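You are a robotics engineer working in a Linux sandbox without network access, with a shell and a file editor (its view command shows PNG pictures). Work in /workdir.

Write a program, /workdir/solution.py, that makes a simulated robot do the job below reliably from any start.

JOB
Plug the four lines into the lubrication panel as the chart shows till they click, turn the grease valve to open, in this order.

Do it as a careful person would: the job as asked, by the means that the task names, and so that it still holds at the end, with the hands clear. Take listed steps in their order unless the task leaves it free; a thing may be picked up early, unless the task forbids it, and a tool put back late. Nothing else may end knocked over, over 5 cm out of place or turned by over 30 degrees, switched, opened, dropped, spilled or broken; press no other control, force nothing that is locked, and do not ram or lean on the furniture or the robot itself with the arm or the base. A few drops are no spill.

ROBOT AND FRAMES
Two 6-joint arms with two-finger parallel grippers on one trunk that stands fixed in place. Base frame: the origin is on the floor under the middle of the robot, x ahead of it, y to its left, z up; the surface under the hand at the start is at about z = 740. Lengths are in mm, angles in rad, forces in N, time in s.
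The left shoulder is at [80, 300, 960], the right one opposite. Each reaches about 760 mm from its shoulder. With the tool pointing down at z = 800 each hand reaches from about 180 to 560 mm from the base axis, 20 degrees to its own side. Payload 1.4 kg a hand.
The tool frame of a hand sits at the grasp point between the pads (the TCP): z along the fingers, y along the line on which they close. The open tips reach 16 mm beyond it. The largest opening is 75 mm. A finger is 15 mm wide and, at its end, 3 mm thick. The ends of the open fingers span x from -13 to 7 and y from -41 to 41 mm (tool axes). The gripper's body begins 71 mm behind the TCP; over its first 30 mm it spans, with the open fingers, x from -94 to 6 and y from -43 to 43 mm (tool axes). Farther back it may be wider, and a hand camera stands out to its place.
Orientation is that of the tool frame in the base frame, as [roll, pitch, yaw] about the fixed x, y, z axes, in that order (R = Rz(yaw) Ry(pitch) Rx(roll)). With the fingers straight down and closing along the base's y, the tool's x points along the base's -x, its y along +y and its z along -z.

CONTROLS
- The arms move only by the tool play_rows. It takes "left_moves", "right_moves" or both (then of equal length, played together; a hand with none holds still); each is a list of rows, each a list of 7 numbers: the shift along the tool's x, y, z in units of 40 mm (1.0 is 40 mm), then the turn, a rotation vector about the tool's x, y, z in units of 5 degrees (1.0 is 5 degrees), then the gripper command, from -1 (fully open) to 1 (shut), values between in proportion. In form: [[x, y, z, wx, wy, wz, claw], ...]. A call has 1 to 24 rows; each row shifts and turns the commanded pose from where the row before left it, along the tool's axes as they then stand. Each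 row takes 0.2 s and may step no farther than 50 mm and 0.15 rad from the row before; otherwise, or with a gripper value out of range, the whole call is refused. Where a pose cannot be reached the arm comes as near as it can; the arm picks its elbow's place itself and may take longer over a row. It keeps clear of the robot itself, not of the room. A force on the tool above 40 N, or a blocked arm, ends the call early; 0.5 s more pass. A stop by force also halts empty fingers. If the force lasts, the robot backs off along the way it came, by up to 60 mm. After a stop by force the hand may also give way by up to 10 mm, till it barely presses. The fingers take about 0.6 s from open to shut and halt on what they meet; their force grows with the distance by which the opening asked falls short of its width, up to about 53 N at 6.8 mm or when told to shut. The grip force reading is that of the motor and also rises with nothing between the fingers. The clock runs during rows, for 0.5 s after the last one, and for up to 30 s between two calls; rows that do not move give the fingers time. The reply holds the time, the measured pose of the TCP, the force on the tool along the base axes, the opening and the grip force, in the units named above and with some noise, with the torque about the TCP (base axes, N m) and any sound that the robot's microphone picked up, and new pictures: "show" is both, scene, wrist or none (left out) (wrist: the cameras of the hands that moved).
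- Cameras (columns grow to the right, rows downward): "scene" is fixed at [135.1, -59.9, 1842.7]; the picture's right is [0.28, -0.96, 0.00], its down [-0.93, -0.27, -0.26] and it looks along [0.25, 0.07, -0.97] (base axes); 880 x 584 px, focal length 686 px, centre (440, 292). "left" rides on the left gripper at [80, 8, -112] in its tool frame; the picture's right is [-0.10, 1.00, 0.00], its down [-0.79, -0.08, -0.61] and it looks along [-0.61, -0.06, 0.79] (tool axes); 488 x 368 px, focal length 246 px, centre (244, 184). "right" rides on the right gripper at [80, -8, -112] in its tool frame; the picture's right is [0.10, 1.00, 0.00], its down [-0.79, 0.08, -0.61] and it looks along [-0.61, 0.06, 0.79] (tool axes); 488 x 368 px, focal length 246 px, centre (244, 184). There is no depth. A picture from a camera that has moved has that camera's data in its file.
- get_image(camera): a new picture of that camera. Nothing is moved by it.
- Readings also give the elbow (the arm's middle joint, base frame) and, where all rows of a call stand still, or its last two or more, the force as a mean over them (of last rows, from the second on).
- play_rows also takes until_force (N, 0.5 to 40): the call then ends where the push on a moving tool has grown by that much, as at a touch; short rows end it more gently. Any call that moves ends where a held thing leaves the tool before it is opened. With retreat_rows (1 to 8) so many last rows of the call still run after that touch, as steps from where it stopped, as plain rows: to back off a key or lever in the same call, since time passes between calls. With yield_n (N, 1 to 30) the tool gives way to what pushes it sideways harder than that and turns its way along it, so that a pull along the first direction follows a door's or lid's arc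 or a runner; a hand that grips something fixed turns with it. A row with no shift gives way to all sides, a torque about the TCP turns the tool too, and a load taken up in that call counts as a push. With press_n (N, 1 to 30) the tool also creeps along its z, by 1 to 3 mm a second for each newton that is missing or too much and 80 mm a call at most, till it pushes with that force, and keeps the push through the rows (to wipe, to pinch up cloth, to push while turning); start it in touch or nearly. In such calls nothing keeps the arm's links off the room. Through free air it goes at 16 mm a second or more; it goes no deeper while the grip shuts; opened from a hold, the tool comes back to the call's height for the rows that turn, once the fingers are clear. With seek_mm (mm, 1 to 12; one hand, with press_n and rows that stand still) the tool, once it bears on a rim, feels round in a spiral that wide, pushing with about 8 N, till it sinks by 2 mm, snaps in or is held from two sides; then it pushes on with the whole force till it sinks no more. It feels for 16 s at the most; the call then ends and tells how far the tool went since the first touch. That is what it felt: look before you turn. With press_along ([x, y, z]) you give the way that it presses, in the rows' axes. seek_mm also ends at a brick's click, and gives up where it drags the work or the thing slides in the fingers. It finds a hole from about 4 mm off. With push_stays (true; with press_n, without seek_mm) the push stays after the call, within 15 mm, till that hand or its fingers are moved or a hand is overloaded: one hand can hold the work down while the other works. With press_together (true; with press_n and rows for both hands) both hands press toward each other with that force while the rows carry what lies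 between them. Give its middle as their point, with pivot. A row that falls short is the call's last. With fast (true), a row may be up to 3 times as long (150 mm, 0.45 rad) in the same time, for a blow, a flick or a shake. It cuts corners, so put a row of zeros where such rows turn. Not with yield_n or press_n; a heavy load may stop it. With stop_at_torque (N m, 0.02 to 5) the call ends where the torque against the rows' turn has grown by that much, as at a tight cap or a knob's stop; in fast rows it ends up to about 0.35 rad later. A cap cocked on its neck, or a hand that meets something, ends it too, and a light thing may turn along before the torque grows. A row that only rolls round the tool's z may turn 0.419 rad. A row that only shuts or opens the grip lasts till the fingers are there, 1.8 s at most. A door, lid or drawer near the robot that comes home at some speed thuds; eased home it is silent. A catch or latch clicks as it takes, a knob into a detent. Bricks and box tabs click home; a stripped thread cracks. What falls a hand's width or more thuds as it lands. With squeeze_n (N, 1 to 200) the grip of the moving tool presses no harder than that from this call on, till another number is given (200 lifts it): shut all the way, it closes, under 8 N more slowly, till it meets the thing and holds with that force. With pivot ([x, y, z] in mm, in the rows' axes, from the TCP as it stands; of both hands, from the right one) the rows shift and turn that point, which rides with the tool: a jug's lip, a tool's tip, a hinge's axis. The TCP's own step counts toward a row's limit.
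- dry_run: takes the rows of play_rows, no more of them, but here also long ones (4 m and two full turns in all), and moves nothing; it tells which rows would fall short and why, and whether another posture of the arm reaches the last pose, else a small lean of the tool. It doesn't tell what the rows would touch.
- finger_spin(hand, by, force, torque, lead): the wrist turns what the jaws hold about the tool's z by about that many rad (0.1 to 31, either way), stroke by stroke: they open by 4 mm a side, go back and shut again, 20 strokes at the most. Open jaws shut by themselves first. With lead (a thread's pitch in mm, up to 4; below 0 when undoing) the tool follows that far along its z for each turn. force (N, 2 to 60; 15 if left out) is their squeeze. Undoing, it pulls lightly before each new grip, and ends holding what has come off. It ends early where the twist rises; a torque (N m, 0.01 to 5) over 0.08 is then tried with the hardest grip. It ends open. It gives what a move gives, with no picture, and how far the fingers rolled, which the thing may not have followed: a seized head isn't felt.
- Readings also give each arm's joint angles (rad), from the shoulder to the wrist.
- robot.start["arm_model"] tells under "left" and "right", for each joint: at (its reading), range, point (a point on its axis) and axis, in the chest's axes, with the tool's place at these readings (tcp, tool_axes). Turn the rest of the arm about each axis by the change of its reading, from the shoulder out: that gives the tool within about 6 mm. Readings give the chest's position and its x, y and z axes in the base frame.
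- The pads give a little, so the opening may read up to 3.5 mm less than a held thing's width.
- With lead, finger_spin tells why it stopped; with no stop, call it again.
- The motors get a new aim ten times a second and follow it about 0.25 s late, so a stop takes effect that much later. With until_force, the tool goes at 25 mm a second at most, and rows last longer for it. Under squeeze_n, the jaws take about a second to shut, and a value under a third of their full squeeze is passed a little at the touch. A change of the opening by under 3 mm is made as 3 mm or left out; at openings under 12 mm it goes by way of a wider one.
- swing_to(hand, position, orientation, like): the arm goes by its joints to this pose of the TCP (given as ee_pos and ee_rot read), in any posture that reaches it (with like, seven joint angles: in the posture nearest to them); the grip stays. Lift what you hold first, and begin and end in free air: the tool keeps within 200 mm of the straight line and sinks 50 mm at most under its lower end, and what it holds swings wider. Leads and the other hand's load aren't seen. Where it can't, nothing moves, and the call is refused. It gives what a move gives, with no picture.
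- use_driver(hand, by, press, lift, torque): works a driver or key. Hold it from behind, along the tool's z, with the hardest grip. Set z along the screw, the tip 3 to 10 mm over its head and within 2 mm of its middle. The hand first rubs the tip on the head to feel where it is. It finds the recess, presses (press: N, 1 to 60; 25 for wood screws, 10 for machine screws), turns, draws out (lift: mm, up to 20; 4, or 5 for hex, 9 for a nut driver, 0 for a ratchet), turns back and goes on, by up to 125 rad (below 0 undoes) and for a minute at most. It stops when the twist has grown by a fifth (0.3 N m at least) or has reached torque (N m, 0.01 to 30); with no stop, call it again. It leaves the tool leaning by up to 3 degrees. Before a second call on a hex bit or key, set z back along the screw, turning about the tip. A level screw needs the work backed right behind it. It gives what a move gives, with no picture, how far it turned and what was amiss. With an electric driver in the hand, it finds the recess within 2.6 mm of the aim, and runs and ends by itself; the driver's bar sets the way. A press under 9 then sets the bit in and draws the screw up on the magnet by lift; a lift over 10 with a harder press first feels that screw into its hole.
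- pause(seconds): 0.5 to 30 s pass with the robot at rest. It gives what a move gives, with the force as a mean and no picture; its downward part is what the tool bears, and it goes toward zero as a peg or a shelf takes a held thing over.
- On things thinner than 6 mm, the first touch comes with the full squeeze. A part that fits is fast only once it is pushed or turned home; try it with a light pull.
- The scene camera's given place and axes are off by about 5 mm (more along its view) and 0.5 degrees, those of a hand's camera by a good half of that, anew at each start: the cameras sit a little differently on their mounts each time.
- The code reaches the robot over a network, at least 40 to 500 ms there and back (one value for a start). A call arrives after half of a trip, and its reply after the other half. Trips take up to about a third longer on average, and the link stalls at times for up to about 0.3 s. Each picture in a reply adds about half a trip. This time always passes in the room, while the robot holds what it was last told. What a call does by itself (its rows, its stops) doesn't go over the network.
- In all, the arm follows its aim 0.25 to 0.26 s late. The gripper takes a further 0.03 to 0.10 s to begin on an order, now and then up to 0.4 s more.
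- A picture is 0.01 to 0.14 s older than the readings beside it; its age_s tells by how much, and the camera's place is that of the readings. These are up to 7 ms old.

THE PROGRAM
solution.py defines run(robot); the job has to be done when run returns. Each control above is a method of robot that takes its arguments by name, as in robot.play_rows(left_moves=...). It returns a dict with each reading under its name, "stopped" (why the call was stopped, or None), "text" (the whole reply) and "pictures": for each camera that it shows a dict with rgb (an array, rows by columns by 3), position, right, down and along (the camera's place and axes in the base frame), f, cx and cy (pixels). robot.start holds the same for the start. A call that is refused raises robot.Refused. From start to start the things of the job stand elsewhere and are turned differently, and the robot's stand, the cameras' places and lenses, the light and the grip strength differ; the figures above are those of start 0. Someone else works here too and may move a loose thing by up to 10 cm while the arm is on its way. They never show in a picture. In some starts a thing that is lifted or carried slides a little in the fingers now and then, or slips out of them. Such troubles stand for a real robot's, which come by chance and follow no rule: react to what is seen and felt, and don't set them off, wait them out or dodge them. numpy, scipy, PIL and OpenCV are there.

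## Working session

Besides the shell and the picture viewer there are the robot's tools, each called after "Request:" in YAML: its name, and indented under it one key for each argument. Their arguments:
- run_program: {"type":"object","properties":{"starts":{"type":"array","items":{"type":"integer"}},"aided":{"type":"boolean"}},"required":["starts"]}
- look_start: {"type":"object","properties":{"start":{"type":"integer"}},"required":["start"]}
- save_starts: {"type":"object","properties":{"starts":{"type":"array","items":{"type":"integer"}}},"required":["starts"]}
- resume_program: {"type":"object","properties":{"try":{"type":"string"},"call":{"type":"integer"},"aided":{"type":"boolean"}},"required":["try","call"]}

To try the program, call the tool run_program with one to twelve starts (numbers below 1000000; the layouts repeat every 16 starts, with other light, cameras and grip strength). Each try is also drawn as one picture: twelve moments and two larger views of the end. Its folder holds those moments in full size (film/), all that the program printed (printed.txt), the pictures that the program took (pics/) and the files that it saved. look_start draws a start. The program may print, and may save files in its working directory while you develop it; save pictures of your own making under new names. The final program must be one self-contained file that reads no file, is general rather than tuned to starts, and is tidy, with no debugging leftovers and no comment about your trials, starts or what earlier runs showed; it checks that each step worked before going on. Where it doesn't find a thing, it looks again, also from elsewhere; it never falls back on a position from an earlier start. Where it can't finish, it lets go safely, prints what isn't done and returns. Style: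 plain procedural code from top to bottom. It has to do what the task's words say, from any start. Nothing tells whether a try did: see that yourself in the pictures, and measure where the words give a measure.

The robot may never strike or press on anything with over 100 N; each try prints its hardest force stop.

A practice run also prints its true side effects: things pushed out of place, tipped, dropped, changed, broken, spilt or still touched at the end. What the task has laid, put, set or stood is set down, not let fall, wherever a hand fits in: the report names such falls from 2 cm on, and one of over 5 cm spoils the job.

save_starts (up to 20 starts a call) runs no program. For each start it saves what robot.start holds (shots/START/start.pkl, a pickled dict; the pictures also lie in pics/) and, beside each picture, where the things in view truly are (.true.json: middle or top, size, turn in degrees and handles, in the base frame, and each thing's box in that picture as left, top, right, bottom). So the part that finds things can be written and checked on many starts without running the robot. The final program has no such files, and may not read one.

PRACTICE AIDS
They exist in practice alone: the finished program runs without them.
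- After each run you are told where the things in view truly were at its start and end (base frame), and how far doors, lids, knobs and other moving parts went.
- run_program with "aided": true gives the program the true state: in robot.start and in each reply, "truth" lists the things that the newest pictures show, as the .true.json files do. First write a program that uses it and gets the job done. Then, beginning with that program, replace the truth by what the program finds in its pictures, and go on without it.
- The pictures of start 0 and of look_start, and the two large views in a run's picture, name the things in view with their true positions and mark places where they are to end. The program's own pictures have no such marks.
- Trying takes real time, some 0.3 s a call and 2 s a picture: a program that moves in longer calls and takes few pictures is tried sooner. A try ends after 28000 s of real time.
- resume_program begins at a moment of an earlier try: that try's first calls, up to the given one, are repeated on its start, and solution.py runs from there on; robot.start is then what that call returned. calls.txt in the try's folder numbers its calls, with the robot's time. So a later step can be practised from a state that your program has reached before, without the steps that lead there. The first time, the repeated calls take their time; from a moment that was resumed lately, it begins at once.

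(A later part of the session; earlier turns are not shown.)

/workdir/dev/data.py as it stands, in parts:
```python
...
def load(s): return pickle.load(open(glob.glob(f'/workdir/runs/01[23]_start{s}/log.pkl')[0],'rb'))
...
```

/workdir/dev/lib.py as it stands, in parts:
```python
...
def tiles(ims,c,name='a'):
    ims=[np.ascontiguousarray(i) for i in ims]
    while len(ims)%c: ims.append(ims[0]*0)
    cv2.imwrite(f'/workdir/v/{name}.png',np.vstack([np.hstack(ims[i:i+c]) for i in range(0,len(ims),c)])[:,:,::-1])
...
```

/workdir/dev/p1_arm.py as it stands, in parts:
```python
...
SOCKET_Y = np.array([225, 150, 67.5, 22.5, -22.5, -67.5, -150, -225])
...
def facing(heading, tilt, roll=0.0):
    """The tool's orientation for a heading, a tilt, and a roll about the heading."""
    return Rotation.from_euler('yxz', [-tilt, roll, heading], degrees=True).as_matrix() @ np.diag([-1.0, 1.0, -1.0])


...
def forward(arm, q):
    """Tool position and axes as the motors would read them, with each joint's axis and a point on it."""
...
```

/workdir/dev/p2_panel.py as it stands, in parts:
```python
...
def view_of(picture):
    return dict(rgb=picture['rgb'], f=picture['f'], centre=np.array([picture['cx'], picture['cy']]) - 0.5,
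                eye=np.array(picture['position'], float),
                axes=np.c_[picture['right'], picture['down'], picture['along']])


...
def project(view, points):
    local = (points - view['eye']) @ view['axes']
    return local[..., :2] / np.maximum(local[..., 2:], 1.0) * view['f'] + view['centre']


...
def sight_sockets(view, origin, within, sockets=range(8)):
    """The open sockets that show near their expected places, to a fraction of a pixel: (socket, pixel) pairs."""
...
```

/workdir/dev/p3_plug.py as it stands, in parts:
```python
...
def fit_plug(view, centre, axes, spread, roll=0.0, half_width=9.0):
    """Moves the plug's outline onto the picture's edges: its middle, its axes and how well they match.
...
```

```bash
cd /workdir; cat > dev/t12.py <<'E'
exec(open('/workdir/dev/lib.py').read())
A0=facing(0,25).T
D=[]
for r in sys.argv[1:]:
  L,M=pickle.load(open(r+'/log.pkl','rb')); o=M['origin']
  piv=[np.array(t['pivot']) for v in L for t in v.get('truth') or [] if 'pivot' in t][0]
  for i,v in enumerate(L):
    if v['tag']!='line_up' or (r.startswith('runs/014') and i>80): continue
    p,Q=v['tool']; c=p+Q@A0@[14.5,0,-10.5]
    T=[t for t in v['truth'] or [] if 'plug' in t['name']]
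    if not T: continue
    t=min(T,key=lambda t:np.linalg.norm(t['centre']-c)); k=np.argmin(abs(o[1]+SOCKET_Y-c[1]))
    rings=sight_sockets(v,o,7,[k])
    if not rings or np.linalg.norm(t['centre']-c)>12: continue
    ray=v['axes']@np.r_[(rings[0][1]-v['centre'])/v['f'],1]; ray/=ray[0]; hole=v['eye']+(o[0]-v['eye'][0])*ray
    a=np.radians(t['tilt']-90); tip=t['centre']+26*np.array([np.cos(a),0,np.sin(a)])-[piv[0]-70,piv[1]+SOCKET_Y[k],790]
    D.append((i,v,c,Q@A0,hole,ray,tip,t['tilt']-90))
for spread,hw in (((3,1.5,1.2,4,1.5),6.5),((3,1.5,1.2,.01,1.5),6.5),((3,1.5,.3,.01,.01),6.5),((3,1.5,1.2,.01,.01),6.5),((3,1.5,1.2,.01,.01),5),((3,1.5,1.2,.01,.01),9)):
    E=[]
    for i,v,c,A,hole,ray,tip,pt in D:
        c2,A2,m=fit_plug(v,c,A,spread,30 if v['width']<13.4 else 0,hw)
        e=c2+26*A2[:,0]-hole-tip
        E.append([e[0],*(e-e[0]*ray)[1:],m,np.degrees(np.arcsin(A2[2,0]))-pt])
    E=np.array(E); print(spread,hw,E.mean(0),E.std(0)); 
    if len(D)<16: print('   z',E[:,2])
E
python3 dev/t12.py runs/014_start0
```

```text
(3, 1.5, 1.2, 4, 1.5) 6.5 [-2.08 -0.13 -2.41  0.42 -5.08] [1.14 0.4  1.33 0.04 1.62]
   z [ 0.9  -2.65 -2.76 -1.91 -3.46 -3.29 -3.14 -2.96]
(3, 1.5, 1.2, 0.01, 1.5) 6.5 [-0.04  0.28  0.39  0.38 -0.6 ] [0.69 0.51 0.85 0.03 0.93]
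   z [ 1.01  0.13  0.2   2.37 -0.37  0.05 -0.42  0.12]
(3, 1.5, 0.3, 0.01, 0.01) 6.5 [-1.64  0.19  0.66  0.36 -0.6 ] [0.99 0.36 0.84 0.03 0.93]
   z [ 1.69  0.41  0.46  2.39 -0.05  0.24 -0.13  0.3 ]
(3, 1.5, 1.2, 0.01, 0.01) 6.5 [ 0.06  0.15  0.34  0.37 -0.6 ] [0.55 0.37 0.88 0.03 0.92]
   z [ 1.01 -0.19  0.23  2.37 -0.4  -0.01 -0.41  0.1 ]
(3, 1.5, 1.2, 0.01, 0.01) 5 [-0.49  0.26  0.59  0.35 -0.6 ] [0.96 0.4  0.78 0.02 0.93]
   z [ 1.05  0.62  0.27  2.4  -0.14  0.35 -0.25  0.45]
(3, 1.5, 1.2, 0.01, 0.01) 9 [ 0.31  0.19  0.29  0.33 -0.6 ] [0.56 0.37 0.87 0.03 0.93]
   z [ 1.01 -0.24  0.2   2.26 -0.47 -0.07 -0.45  0.07]
```

```bash
cd /workdir
cat > dev/t13.py <<'E'
exec(open('/workdir/dev/lib.py').read())
ims=[]
for s in (2,6,14,8):
    L,E=rc(s); o=E['origin']
    if s==2: print([t for t in E['truth'] if 'pivot' in t])
    V=[v for v in L if v['tag']=='calibrate']
    for v in (V[2],V[5],V[9]):
        u=project(v,o+[70,-20,36]); im=cv2.getRectSubPix(v['rgb'],(160,100),tuple(map(float,u))); ims.append(cv2.resize(im,None,fx=3,fy=3,interpolation=cv2.INTER_CUBIC)[::-1,::-1])
    st=pickle.load(open(f'shots/{s}/start.pkl','rb')); v=view_of(st['pictures']['scene'])
    u=project(v,o+[90,0,36]); im=cv2.getRectSubPix(v['rgb'],(160,100),tuple(map(float,u))); ims.append(cv2.resize(im,None,fx=3,fy=3,interpolation=cv2.INTER_CUBIC))
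tiles(ims,4)
for s in range(16):
    L,E=rc(s)
    for t in E['truth']:
        if 'chart' in t['name']: print(s,np.round(np.array(t['centre'])-E['piv']),t['yaw'],t['size'],t['tilt'])
E
python3 dev/t13.py
```

```text
[{'name': 'grease valve', 'centre': [490.0, 17.0, 826.0], 'handles': [[490.0, 10.0, 826.0]], 'moves': 'turns', 'axis': [0.0, 0.0, 1.0], 'pivot': [490.0, 60.0, 822.0], 'now': 0.0, 'shut_open': [0.0, 90.0]}]
0 [ 245. -177.   51.] -99.0 [420.0, 193.0, 265.0] 0
2 [260.  34.  51.] -82.0 [420.0, 193.0, 265.0] 0
3 [ 169. -141.   51.] -91.0 [420.0, 193.0, 265.0] 0
5 [ 254. -154.   51.] -89.0 [420.0, 193.0, 265.0] 0
6 [178. -22.  51.] -89.0 [420.0, 193.0, 265.0] 0
8 [ 168. -191.   51.] -95.0 [420.0, 193.0, 265.0] 0
13 [ 223. -186.   51.] -77.0 [420.0, 193.0, 265.0] 0
14 [ 203. -177.   51.] -93.0 [420.0, 193.0, 265.0] 0
```

View /workdir/v/a.png

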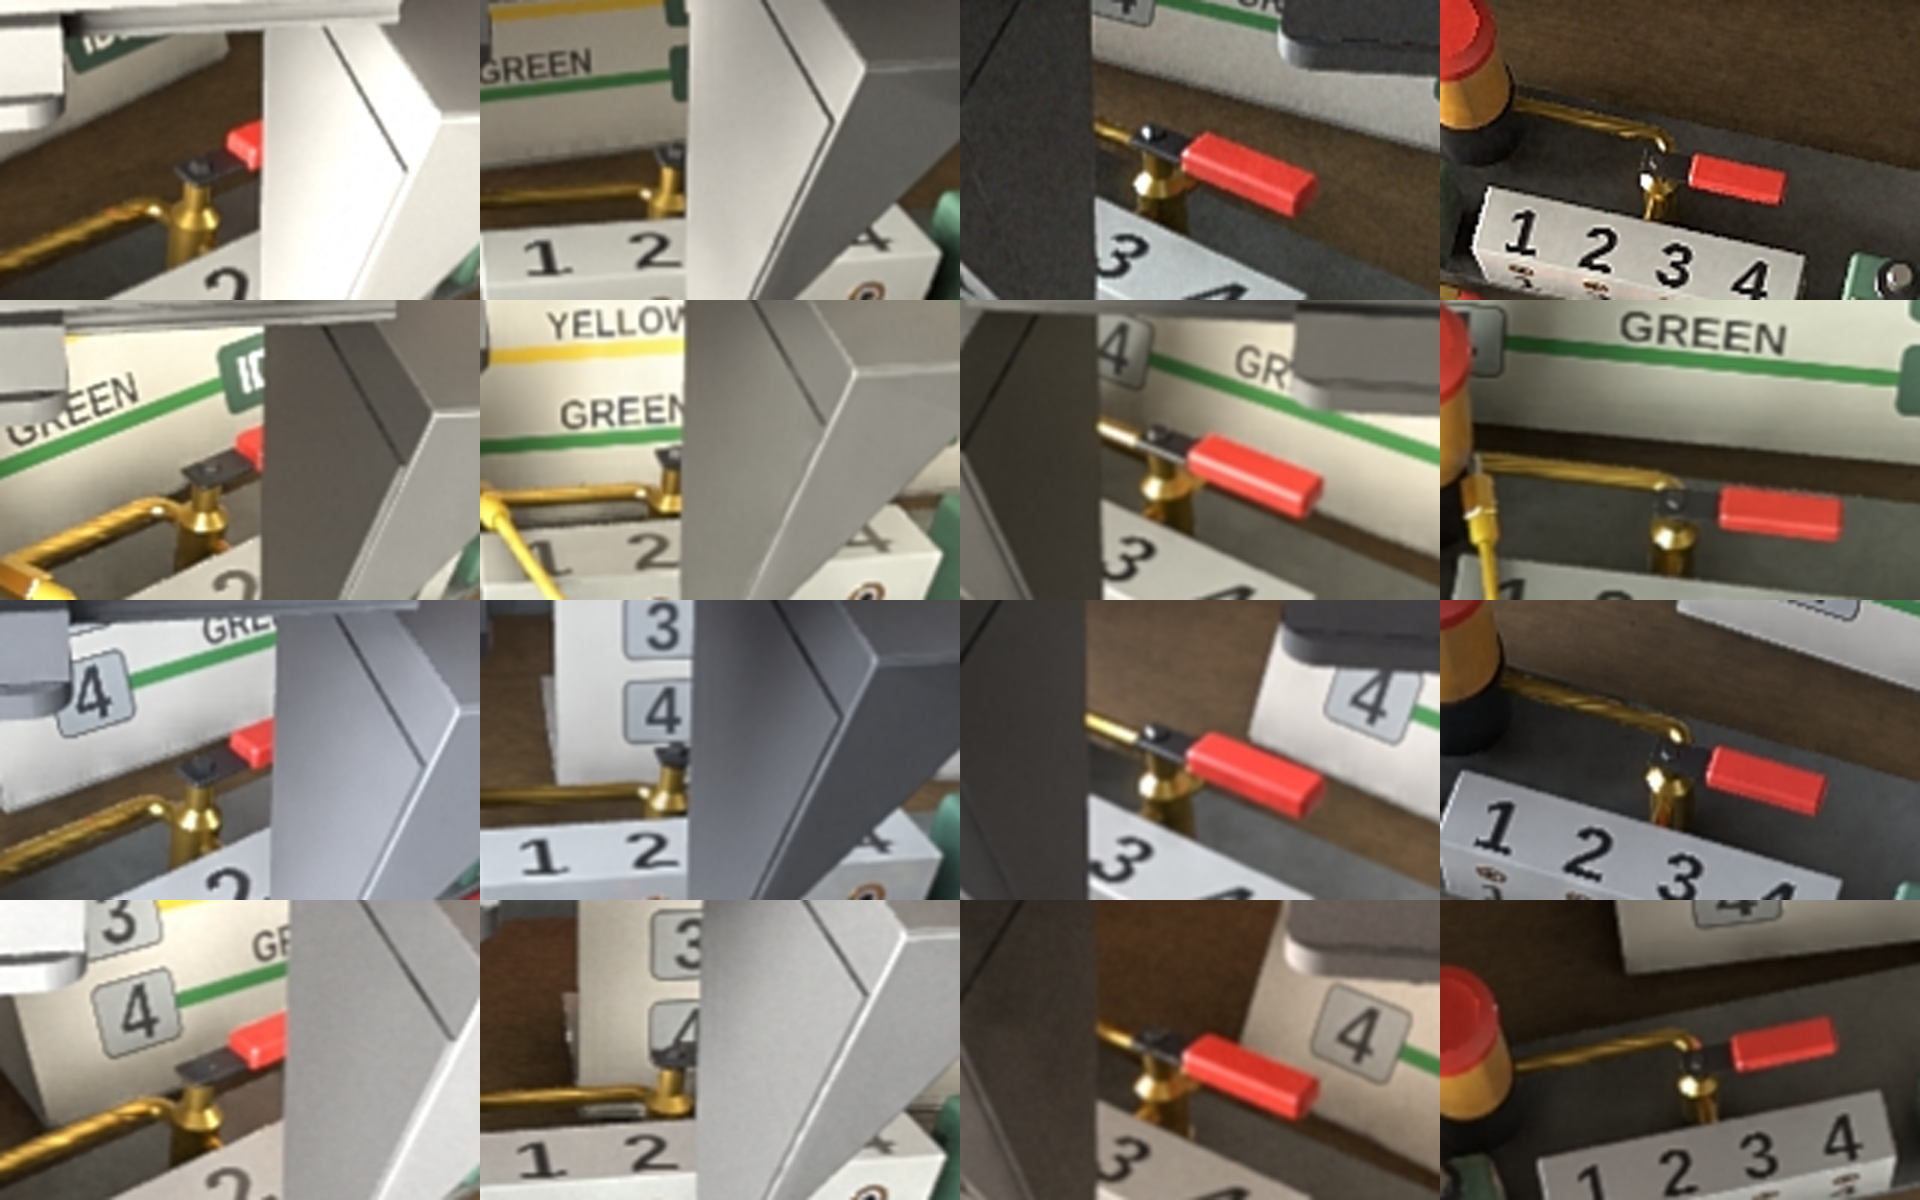

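```bash
cd /workdir; ls dev; cat dev/mk.sh; cat dev/p1_arm.py
```

```text
allv.pkl
base.py
c1.py
c2.py
c3.py
c4.py
data.py
devtools.py
e1.py
e10.py
e11.py
e2.py
e3.py
e4.py
e5.py
e6.py
e7.py
e8.py
e9.py
inhand.py
k1.py
k2.py
lib.py
m1.py
m2.py
m3.py
m4.py
m5.py
mk.sh
p1_arm.py
p2_panel.py
p3_plug.py
p4_hand.py
p5_job.py
rc0.pkl
rc1.pkl
rc10.pkl
rc11.pkl
rc12.pkl
rc13.pkl
rc14.pkl
rc15.pkl
rc2.pkl
rc3.pkl
rc4.pkl
rc5.pkl
rc6.pkl
rc7.pkl
rc8.pkl
rc9.pkl
recal.py
sheet.py
t1.py
t10.py
t11.py
t12.py
t13.py
t2.py
t3.py
t4.py
t5.py
t6.py
t7.py
t8.py
t9.py
tex.png
views.pkl
w.py
#!/bin/bash
# usage: mk.sh part... : builds solution.py
cd /workdir; cat "$@" > solution.py; python3 -m py_compile solution.py && wc -l solution.py
"""Plugs the four grease lines into the lubrication panel as its chart shows, then opens the grease valve.

Lengths are in mm. Headings and tilts are in degrees: heading 0 is straight ahead, and a tilted hand
points forward and down, which keeps its wedge-shaped fingers off the panel.
"""
import itertools

import cv2
import numpy as np
from scipy.optimize import least_squares
from scipy.spatial.transform import Rotation

UP = np.array([0.0, 0.0, 1.0])
AHEAD = np.array([1.0, 0.0, 0.0])

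# The panel, measured from the middle of its row of sockets.
SOCKET_Y = np.array([225, 150, 67.5, 22.5, -22.5, -67.5, -150, -225])
SOCKET_HEIGHT = 50.0
BLOCK_TOP = 20.0
VALVE_PIVOT = np.array([70.0, 0.0, 36.0])
NOMINAL_TABLE = 740.0

# What the hands must keep off, as boxes: base plate, blocks, their nipples, valve, reservoir, and the room's sides.
OBSTACLES = np.array([[(-6, -285, -60), (135, 285, -42)], [(-3, -257, -60), (60, 257, 23)],
                      [(10, -240, -60), (40, 240, 40)], [(52, -88, -60), (90, 120, 48)],
                      [(40, 75, -60), (115, 145, 108)], [(-500, 545, -60), (500, 900, 900)],
                      [(-500, -900, -60), (500, -560, 100)]], float)

# The chart: each line's outlet and its bearing, as places in the row of sockets.
SOCKET_NAMES = ['HEAD', 'DRIVE', '1', '2', '3', '4', 'IDLER', 'TAIL']
CHART = dict(red=('1', 'DRIVE'), blue=('2', 'TAIL'), yellow=('3', 'HEAD'), green=('4', 'IDLER'))
LINES = {colour: [SOCKET_NAMES.index(name) for name in ends] for colour, ends in CHART.items()}

# A plug's parts as (place along it from its middle, radius).
BOOT = [(-26, 4), (-20, 6), (-12, 6)]
NUT = [(-12, 8.08), (10, 8.08)]
PIN = [(10, 2.75), (24.5, 2.75), (26, 1.2)]

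# The arms: moving joints, their errors, and the hand.
JOINTS = [0, 1, 3, 4, 5, 6]
ERROR_SPREAD = np.r_[0.5, 0.5, 0.5, 4.0, 2.0, 3.0, [2.5] * 3, [0.3] * 3, [1.5] * 3]
SAG_PER_NM = np.radians([0.0, 0.05, 0.015, 0.35, 0.9, 0.0])
STIFFNESS = np.array([80.0, 80.0, 80.0, 10.0, 10.0, 10.0])
BASE_PLAY = np.radians(0.11)
FULL_OPENING = 75.0
GRIP_OPENING = 28.0
GRIP_TILT = 25.0
GRIP_BEHIND = 14.5


# ---------------------------------------------------------------- geometry

def turn(vector):
    return cv2.Rodrigues(np.asarray(vector, float))[0]


def turn_of(matrix):
    return Rotation.from_matrix(matrix).as_rotvec()


def unit(vector):
    return vector / np.linalg.norm(vector)


def wrap(degrees):
    return (degrees + 180) % 360 - 180


def level(heading):
    return np.array([np.cos(np.radians(heading)), np.sin(np.radians(heading)), 0.0])


def heading_of(vector):
    return np.degrees(np.arctan2(vector[1], vector[0]))


def facing(heading, tilt, roll=0.0):
    """The tool's orientation for a heading, a tilt, and a roll about the heading."""
    return Rotation.from_euler('yxz', [-tilt, roll, heading], degrees=True).as_matrix() @ np.diag([-1.0, 1.0, -1.0])


# ---------------------------------------------------------------- arm model

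def make_arm(robot, name):
    model = robot.start['arm_model'][name]
    chest = np.array(robot.start['chest position'])
    axes = np.array(model['axis'], float)[JOINTS]
    arm = dict(robot=robot, name=name, side=1 if name == 'left' else -1,
               axes=axes / np.linalg.norm(axes, axis=1)[:, None], points=np.array(model['point'])[JOINTS] + chest,
               home=np.array(model['at'])[JOINTS], limits=np.array(model['range'])[JOINTS],
               home_tcp=np.array(model['tcp']) + chest,
               home_axes=Rotation.from_matrix(np.array(model['tool_axes']).T).as_matrix(),
               errors=np.zeros(len(ERROR_SPREAD)), shift=np.zeros(3), sightings=[], play=0.0, opening=FULL_OPENING)
    arm['q'] = arm['home']
    note_reply(arm, robot.start)
    arm['aim'] = arm['read']
    return arm


def forward(arm, q):
    """Tool position and axes as the motors would read them, with each joint's axis and a point on it."""
    rot, shift, axes, points = np.eye(3), np.zeros(3), [], []
    for axis, point, angle in zip(arm['axes'], arm['points'], q - arm['home']):
        axes.append(rot @ axis)
        points.append(rot @ point + shift)
        step = turn(axis * angle)
        shift = shift + rot @ (point - step @ point)
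        rot = rot @ step
    return rot @ arm['home_tcp'] + shift, rot @ arm['home_axes'], np.array(axes), np.array(points)


def posture(arm, q, play=0.0):
    """What the error model needs to know of a posture: the joints' lines, and their sag and play."""
    tcp, rot, axes, points = forward(arm, q)
    centres = np.array([(points[1] + points[2]) / 2, (points[2] + points[3]) / 2, points[4], points[5],
                        tcp + rot @ [-44, 0, -95]])
    weights = 9.81 * np.array([1.3, 0.9, 0.45, 0.4, 0.7])
    levers = np.array([weights[max(j - 1, 0):] @ (centres[max(j - 1, 0):] - points[j]) for j in range(6)])
    torques = (levers[:, 0] * axes[:, 1] - levers[:, 1] * axes[:, 0]) / 1000
    return dict(axes=axes, points=points, give=SAG_PER_NM * torques + np.r_[play, np.zeros(5)])


def bend(stance, errors, position, rot):
    """Moves a pose on the hand by the joints' errors."""
    angles = np.radians(errors[:6]) + stance['give']
    for j in range(5, -1, -1):
        step = turn(stance['axes'][j] * angles[j])
        position, rot = stance['points'][j] + step @ (position - stance['points'][j]), step @ rot
    return position, rot


def zero_shift(arm, errors):
    """The joints' errors leave the TCP nearly right in the home posture; this is the shift that says so."""
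    stance = dict(axes=arm['axes'], points=arm['points'], give=np.zeros(6))
    return arm['home_tcp'] - bend(stance, errors, arm['home_tcp'], np.eye(3))[0] + errors[12:15]


def true_pose(arm):
    position, rot = bend(posture(arm, arm['q'], arm['play']), arm['errors'], *arm['read'])
    return position + arm['shift'], rot


def solve_arm(arm, position, rot, q, margin=0.03):
    """Joint readings that bring the hand truly to a pose, or near it, and whether they get there."""
    low, high = arm['limits'][:, 0] + margin, arm['limits'][:, 1] - margin
    low[2] = 0.65
    give = None
    for _ in range(25):
        if give is None:
            give = np.radians(arm['errors'][:6]) + posture(arm, q, arm['play'])['give']
            fresh = True
        tcp, axes_now, axes, points = forward(arm, q + give)
        miss = np.r_[(position - arm['shift'] - tcp) / 300, turn_of(rot @ axes_now.T)]
        if np.abs(miss).max() < 2e-4:
            if fresh:
                return q, True
            give = None
            continue
        jacobian = np.r_[np.cross(axes, tcp - points).T / 300, axes.T]
        step = np.linalg.solve(jacobian.T @ jacobian + 1e-3 * np.eye(6), jacobian.T @ miss)
        before, q = q, np.clip(q + step * min(1.0, 0.5 / np.abs(step).max()), low, high)
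        fresh = False
        if np.abs(q - before).max() < 1e-5:
            break
    return q, False


def reaches(arm, position, rot, margin=0.08):
    """Whether the arm can take this pose with some room left in its joints."""
    azimuth = heading_of(position - arm['points'][0])
    seed = arm['home'].copy()
    seed[0] += np.radians(azimuth) * arm['axes'][0, 2]
    seed[5] += np.radians(np.clip(wrap(heading_of(np.cross(rot[:, 1], UP)) - azimuth), -110, 110)) * arm['axes'][5, 2]
    q, reached = solve_arm(arm, position, rot, seed, margin)
    return reached and q[2] > 0.8


# ---------------------------------------------------------------- moving

def note_reply(arm, reply):
    name = arm['name']
    q = np.array(reply[name + '_joint angles'])[JOINTS]
    arm['play'] = float(np.clip(arm['play'] - (q[0] - arm['q'][0]), -BASE_PLAY, BASE_PLAY))
    arm['q'] = q
    arm['read'] = (np.array(reply[name + '_ee_pos'], float),
                   Rotation.from_euler('xyz', reply[name + '_ee_rot']).as_matrix())
    arm['width'] = reply[name + '_gripper_width']
    arm['force'] = np.array(reply[name + '_ft_force'], float)


def play(arm, aims, show='none', **options):
    """Plays one row for each commanded pose, and returns the last reply."""
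    rows, (position, rot) = [], arm['aim']
    claw = float(np.clip(1 - 2 * arm['opening'] / FULL_OPENING, -1, 1))
    for next_position, next_rot in aims:
        shift, twist = next_position - position, turn_of(rot.T @ next_rot)
        count = max(1, int(np.ceil(max(np.linalg.norm(shift) / 48, np.linalg.norm(twist) / 0.145))))
        for k in range(count):
            local = (rot @ turn(twist * k / count)).T @ shift / count
            rows.append([*map(float, local / 40), *map(float, np.degrees(twist) / count / 5), claw])
        position, rot = next_position, next_rot
    arm['aim'] = (position, rot)
    for first in range(0, len(rows), 24):
        reply = arm['robot'].play_rows(**{arm['name'] + '_moves': rows[first:first + 24]}, show=show, **options)
        note_reply(arm, reply)
        if reply['stopped'] or 'out of reach' in reply['text']:
            arm['aim'] = arm['read']
            break
    return reply


def hold(arm, rows=1, **options):
    return play(arm, [arm['aim']] * rows, **options)


def set_opening(arm, opening, rows=3):
    arm['opening'] = opening
    return hold(arm, rows)


def move(arm, *poses, step=45.0):
    """Takes the hand along straight lines through true poses; tells whether it went unhindered."""
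    (position, rot), q, aims = true_pose(arm), arm['q'], []
    for goal, goal_rot in poses:
        # The heading turns the way that the wrist can follow, which is not always the shorter one.
        ends = []
        for point, axes in ((position, rot), (goal, goal_rot)):
            azimuth, heading = heading_of(point - arm['points'][0]), heading_of(np.cross(axes[:, 1], UP))
            ends.append(np.radians(azimuth + wrap(heading - azimuth)))
        swing = ends[1] - ends[0]
        lean = turn_of(rot.T @ turn(-swing * UP) @ goal_rot)
        count = int(np.ceil(max(np.linalg.norm(goal - position) / step,
                                np.hypot(swing, np.linalg.norm(lean)) / (0.003 * step), 1)))
        for share in np.arange(1, count + 1) / count:
            q, _ = solve_arm(arm, position + share * (goal - position),
                             turn(share * swing * UP) @ rot @ turn(share * lean), q)
            aims.append(forward(arm, q)[:2])
        position, rot = goal, goal_rot
    reply = play(arm, aims)
    (aim, aim_rot), (read, read_rot) = arm['aim'], arm['read']
    if np.linalg.norm(aim - read) > 7 or np.linalg.norm(turn_of(aim_rot.T @ read_rot)) > 0.02:
        arm['aim'] = arm['read']
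    return not reply['stopped'] and np.linalg.norm(true_pose(arm)[0] - position) < 12


def nudge(arm, shift, twist=np.zeros(3), rows=1, **options):
    """Shifts and turns the commanded pose, in the base's axes."""
    position, rot = arm['aim']
    shares = np.arange(1, rows + 1) / rows
    return play(arm, [(position + shift * share, turn(twist * share) @ rot) for share in shares], **options)


def settle(arm, goal, goal_rot, within=0.6, tries=5):
    """Works against the joints' friction and sag till the hand truly stands at the pose."""
    for _ in range(tries):
        position, rot = true_pose(arm)
        twist = turn_of(goal_rot @ rot.T)
        if np.linalg.norm(goal - position) < within and np.linalg.norm(twist) < np.radians(1.5 * within):
            break
        nudge(arm, goal - position, twist)
    return np.linalg.norm(goal - true_pose(arm)[0])


def travel(cell, arm, position, rot):
    """Takes the empty hand up over everything on the table, across, and down to a pose."""
    start, start_rot = true_pose(arm)
    height = cell['table'] + 125
    return move(arm, (np.r_[start[:2], max(start[2], height)], start_rot),
                (np.r_[position[:2], max(position[2], height)], rot), (position, rot))


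def park(cell, arm):
    side = arm['side']
    rest = np.array([300.0, side * np.clip(side * cell['origin'][1] + 380, 370, 470), cell['table'] + 135])
    if np.linalg.norm(true_pose(arm)[0] - rest) > 15:
        travel(cell, arm, rest, facing(0, -10))
```

```bash
cd /workdir; cat dev/p2_panel.py
```

```text
# ---------------------------------------------------------------- pictures

def view_of(picture):
    return dict(rgb=picture['rgb'], f=picture['f'], centre=np.array([picture['cx'], picture['cy']]) - 0.5,
                eye=np.array(picture['position'], float),
                axes=np.c_[picture['right'], picture['down'], picture['along']])


def place_camera(view, errors, shift):
    """Puts a hand camera's view where the arm's errors truly leave it."""
    eye, axes, tool = view['as_read']
    eye, axes = bend(view['stance'], errors, eye + tool @ errors[6:9],
                     turn(tool @ np.radians(errors[9:12])) @ axes)
    view['eye'], view['axes'] = eye + shift, axes


def look(arm):
    """A picture from the hand's camera, taken at rest."""
    view = view_of(hold(arm, show='wrist')['pictures'][arm['name']])
    view['as_read'] = (view['eye'], view['axes'], arm['read'][1])
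    view['stance'] = posture(arm, arm['q'], arm['play'])
    view['tool'] = true_pose(arm)
    view['width'] = arm['width']
    place_camera(view, arm['errors'], arm['shift'])
    return view


def project(view, points):
    local = (points - view['eye']) @ view['axes']
    return local[..., :2] / np.maximum(local[..., 2:], 1.0) * view['f'] + view['centre']


def in_picture(view, points):
    pixels = project(view, points)
    return ((pixels > 0) & (pixels < np.array(view['rgb'].shape[1::-1]) - 1)).all(-1)


def sample(image, pixels, method=cv2.INTER_LINEAR):
    """The image's values at a 2D array of pixels; zero outside it."""
    pixels = np.clip(pixels, -5000, 5000).astype(np.float32)
    return np.concatenate([cv2.remap(image, part[..., 0], part[..., 1], method)
                           for part in np.split(pixels, range(30000, len(pixels), 30000))])


def shares(rgb):
    """Each colour's share of a pixel's brightness."""
    rgb = rgb.astype(np.float32)
    return (rgb + 6) / (rgb.sum(-1, keepdims=True) + 18)


# ---------------------------------------------------------------- the panel

def find_panel_roughly(views):
    """Where the green blocks, the grey manifold and the red caps fit the pictures best, and how well."""
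    bearings = SOCKET_Y[np.abs(SOCKET_Y) > 100]
    green = [(x, y + dy, z) for y in bearings for dy in (-19, 19) for x, z in ((0, -5), (0, 10), (32, 20), (45, 20))]
    grey = [(x, y, z) for y in (-88, -45, 0, 45, 88) for x, z in ((0, -20), (0, 10), (10, 20), (35, 20))]
    red = [(72, y, 43) for y in (-35, -50, -65)]
    xs, ys = np.meshgrid(np.arange(340, 640, 5.0), np.arange(-260, 260, 5.0))
    origins = np.c_[xs.ravel(), ys.ravel(), np.full(xs.size, NOMINAL_TABLE + SOCKET_HEIGHT)]
    total = 0.0
    for view in views:
        r, g, b = shares(view['rgb']).transpose(2, 0, 1)
        maps = ((g - r > 0.04) & (g > b), (np.abs(r - b) < 0.07) & (g - r < 0.04), (r - g > 0.28))
        for mask, points, weight in zip(maps, (green, grey, red), (1.0, 0.3, 0.3)):
            blurred = cv2.GaussianBlur(mask.astype(np.float32), (0, 0), 2.5)
            total = total + weight * sample(blurred, project(view, origins[:, None] + points)).mean(1)
    return origins[total.argmax()], total.max() / len(views)


def face_picture(view, origin, ys, zs):
    """The view straightened onto the plane of the sockets."""
    y, z = np.meshgrid(ys, zs)
    points = origin + np.stack([0 * y, y, z], -1)
    return sample(view['rgb'], project(view, points), cv2.INTER_CUBIC).astype(np.float32)


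def ring_likeness(face, scale):
    """How well each place of a straightened view looks like a socket: a dark hole in a brass ring."""
    def disc(radius):
        grid = np.arange(-round(radius * scale), round(radius * scale) + 1) / scale
        return np.hypot(*np.meshgrid(grid, grid))

    radii = disc(5.4)
    pattern = np.where(radii < 3, 0, np.where(radii < 4.2, 1, 0.5)).astype(np.float32)
    pattern = cv2.GaussianBlur(pattern, (0, 0), 0.7 * scale)
    grey = cv2.GaussianBlur(face.mean(2), (0, 0), 0.5 * scale)
    likeness = cv2.matchTemplate(np.pad(grey, len(radii) // 2, 'edge'), pattern, cv2.TM_CCOEFF_NORMED)
    radii = disc(13)
    ring, around = 1.0 * ((radii > 4.5) & (radii < 7.5)), 1.0 * ((radii > 10) & (radii < 13))
    r, g, b = shares(face).transpose(2, 0, 1)
    brass = cv2.filter2D(r - b, -1, ring / ring.sum() - around / around.sum())
    on_green = cv2.filter2D(g - r, -1, around / around.sum()) > 0.04
    return likeness * (brass > 0.03), on_green


def match_socket_row(view, origin):
    """Tells the sockets apart in a view whose place is known only roughly: (socket, pixel) pairs."""
    ys, zs = np.arange(350, -350, -1.0), np.arange(100, -100, -1.0)
    likeness, on_green = ring_likeness(face_picture(view, origin, ys, zs), 1)
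    rows, cols = np.nonzero((likeness == cv2.dilate(likeness, np.ones((9, 9)))) & (likeness > 0.45))
    keep = np.argsort(-likeness[rows, cols])[:14]
    rows, cols = rows[keep], cols[keep]
    spots = ys[cols] + 1j * zs[rows]
    wrong_block = 100.0 * (on_green[rows, cols] != (np.abs(SOCKET_Y) > 100)[:, None])
    best, pairs = 0.0, []
    for a, b in itertools.permutations(range(len(spots)), 2):
        for s, t in itertools.combinations(range(8), 2):
            stretch = (spots[a] - spots[b]) / (SOCKET_Y[s] - SOCKET_Y[t])
            if abs(stretch - 1) > 0.3:
                continue
            expected = spots[a] + stretch * (SOCKET_Y - SOCKET_Y[s])
            gaps = np.abs(expected[:, None] - spots) + wrong_block
            found = np.nonzero(gaps.min(1) < 9)[0]
            score = (1 - gaps.min(1)[found] / 30).sum() - np.abs(expected - SOCKET_Y).mean() / 100
            if score > best:
                best, pairs = score, [(k, spots[gaps[k].argmin()]) for k in found]
    return [(k, project(view, origin + [0, spot.real, spot.imag])) for k, spot in pairs] if len(pairs) >= 4 else []


def sight_sockets(view, origin, within, sockets=range(8)):
    """The open sockets that show near their expected places, to a fraction of a pixel: (socket, pixel) pairs."""
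    scale, pairs = 3, []
    offsets = np.arange((within + 13) * scale, -(within + 13) * scale - 1, -1) / scale
    for k in sockets:
        face = face_picture(view, origin, SOCKET_Y[k] + offsets, offsets)
        likeness = ring_likeness(face, scale)[0][13 * scale:-13 * scale, 13 * scale:-13 * scale]
        i, j = np.unravel_index(likeness.argmax(), likeness.shape)
        if likeness[i, j] < 0.7 or min(i, j) == 0 or max(i, j) == len(likeness) - 1:
            continue
        row, col = likeness[i, j - 1:j + 2], likeness[i - 1:i + 2, j]
        dj, di = (0.5 * (v[0] - v[2]) / (v[0] - 2 * v[1] + v[2] - 1e-9) for v in (row, col))
        spot = origin + [0, SOCKET_Y[k] + within - (j + dj) / scale, within - (i + di) / scale]
        if in_picture(view, spot + [[0, 8, 8], [0, -8, -8], [0, 8, -8], [0, -8, 8]]).all():
            pairs.append((k, project(view, spot)))
    return pairs


def fit_arms(cell):
    """Fits both arms' errors and the panel's place to all the sockets sighted so far."""
    arms, size = cell['arms'], len(ERROR_SPREAD)

    def misses(x):
        origin = x[-3:]
        out = [(origin - cell['rough_origin']) / [30, 30, 5]]
        for n, arm in enumerate(arms):
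            errors = x[n * size:(n + 1) * size]
            shift = zero_shift(arm, errors)
            out.append(errors / ERROR_SPREAD)
            for view, pairs in arm['sightings']:
                place_camera(view, errors, shift)
                points = origin + np.array([[0, SOCKET_Y[k], 0] for k, _ in pairs])
                miss = (project(view, points) - [pixel for _, pixel in pairs]).ravel() / 0.5
                out.append(miss / (1 + (miss / 3) ** 2) ** 0.25)
        return np.concatenate(out)

    x = least_squares(misses, np.r_[arms[0]['errors'], arms[1]['errors'], cell['origin']], max_nfev=25,
                      x_scale=np.r_[ERROR_SPREAD, ERROR_SPREAD, 3, 3, 3], diff_step=None).x
    misses(x)
    cell['origin'], cell['table'] = x[-3:], x[-1] - SOCKET_HEIGHT
    for n, arm in enumerate(arms):
        arm['errors'] = x[n * size:(n + 1) * size]
        arm['shift'] = zero_shift(arm, arm['errors'])


def calibrate(cell, arm):
    """Looks at the sockets from several postures to learn where this arm's hand and camera truly are."""
    side, good = arm['side'], 0
    stations = [(-75, 45, 60, 0, 28, 0), (-60, 160, 50, 0, 30, 0), (-55, 130, 105, -28, 2, 0),
                (-70, 30, 70, 32, 22, 0), (-90, 185, 65, -42, 35, 0), (-130, 90, 100, 0, 12, 0),
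                (-50, 110, 45, 8, 38, 12), (-50, 0, 60, -10, 22, -10),
                (-60, 90, 50, 0, 30, 0), (-50, -30, 50, 0, 32, 0), (-60, 130, 80, 20, 15, 0)]
    for x, y, z, heading, tilt, roll in stations:
        position, rot = cell['origin'] + [x, side * y, z], facing(side * heading, tilt, side * roll)
        if good >= 7 or not reaches(arm, position, rot):
            continue
        move(arm, (position, rot))
        view = look(arm)
        pairs = (sight_sockets(view, cell['origin'], 14 if good > 2 else 22) if good
                 else match_socket_row(view, cell['origin']))
        if len(pairs) < 2:
            continue
        for _ in range(2):
            arm['sightings'] = arm['sightings'][:good] + [(view, pairs)]
            fit_arms(cell)
            pairs = sight_sockets(view, cell['origin'], 4) or pairs
        good += 1
    park(cell, arm)
    return good >= 3
```

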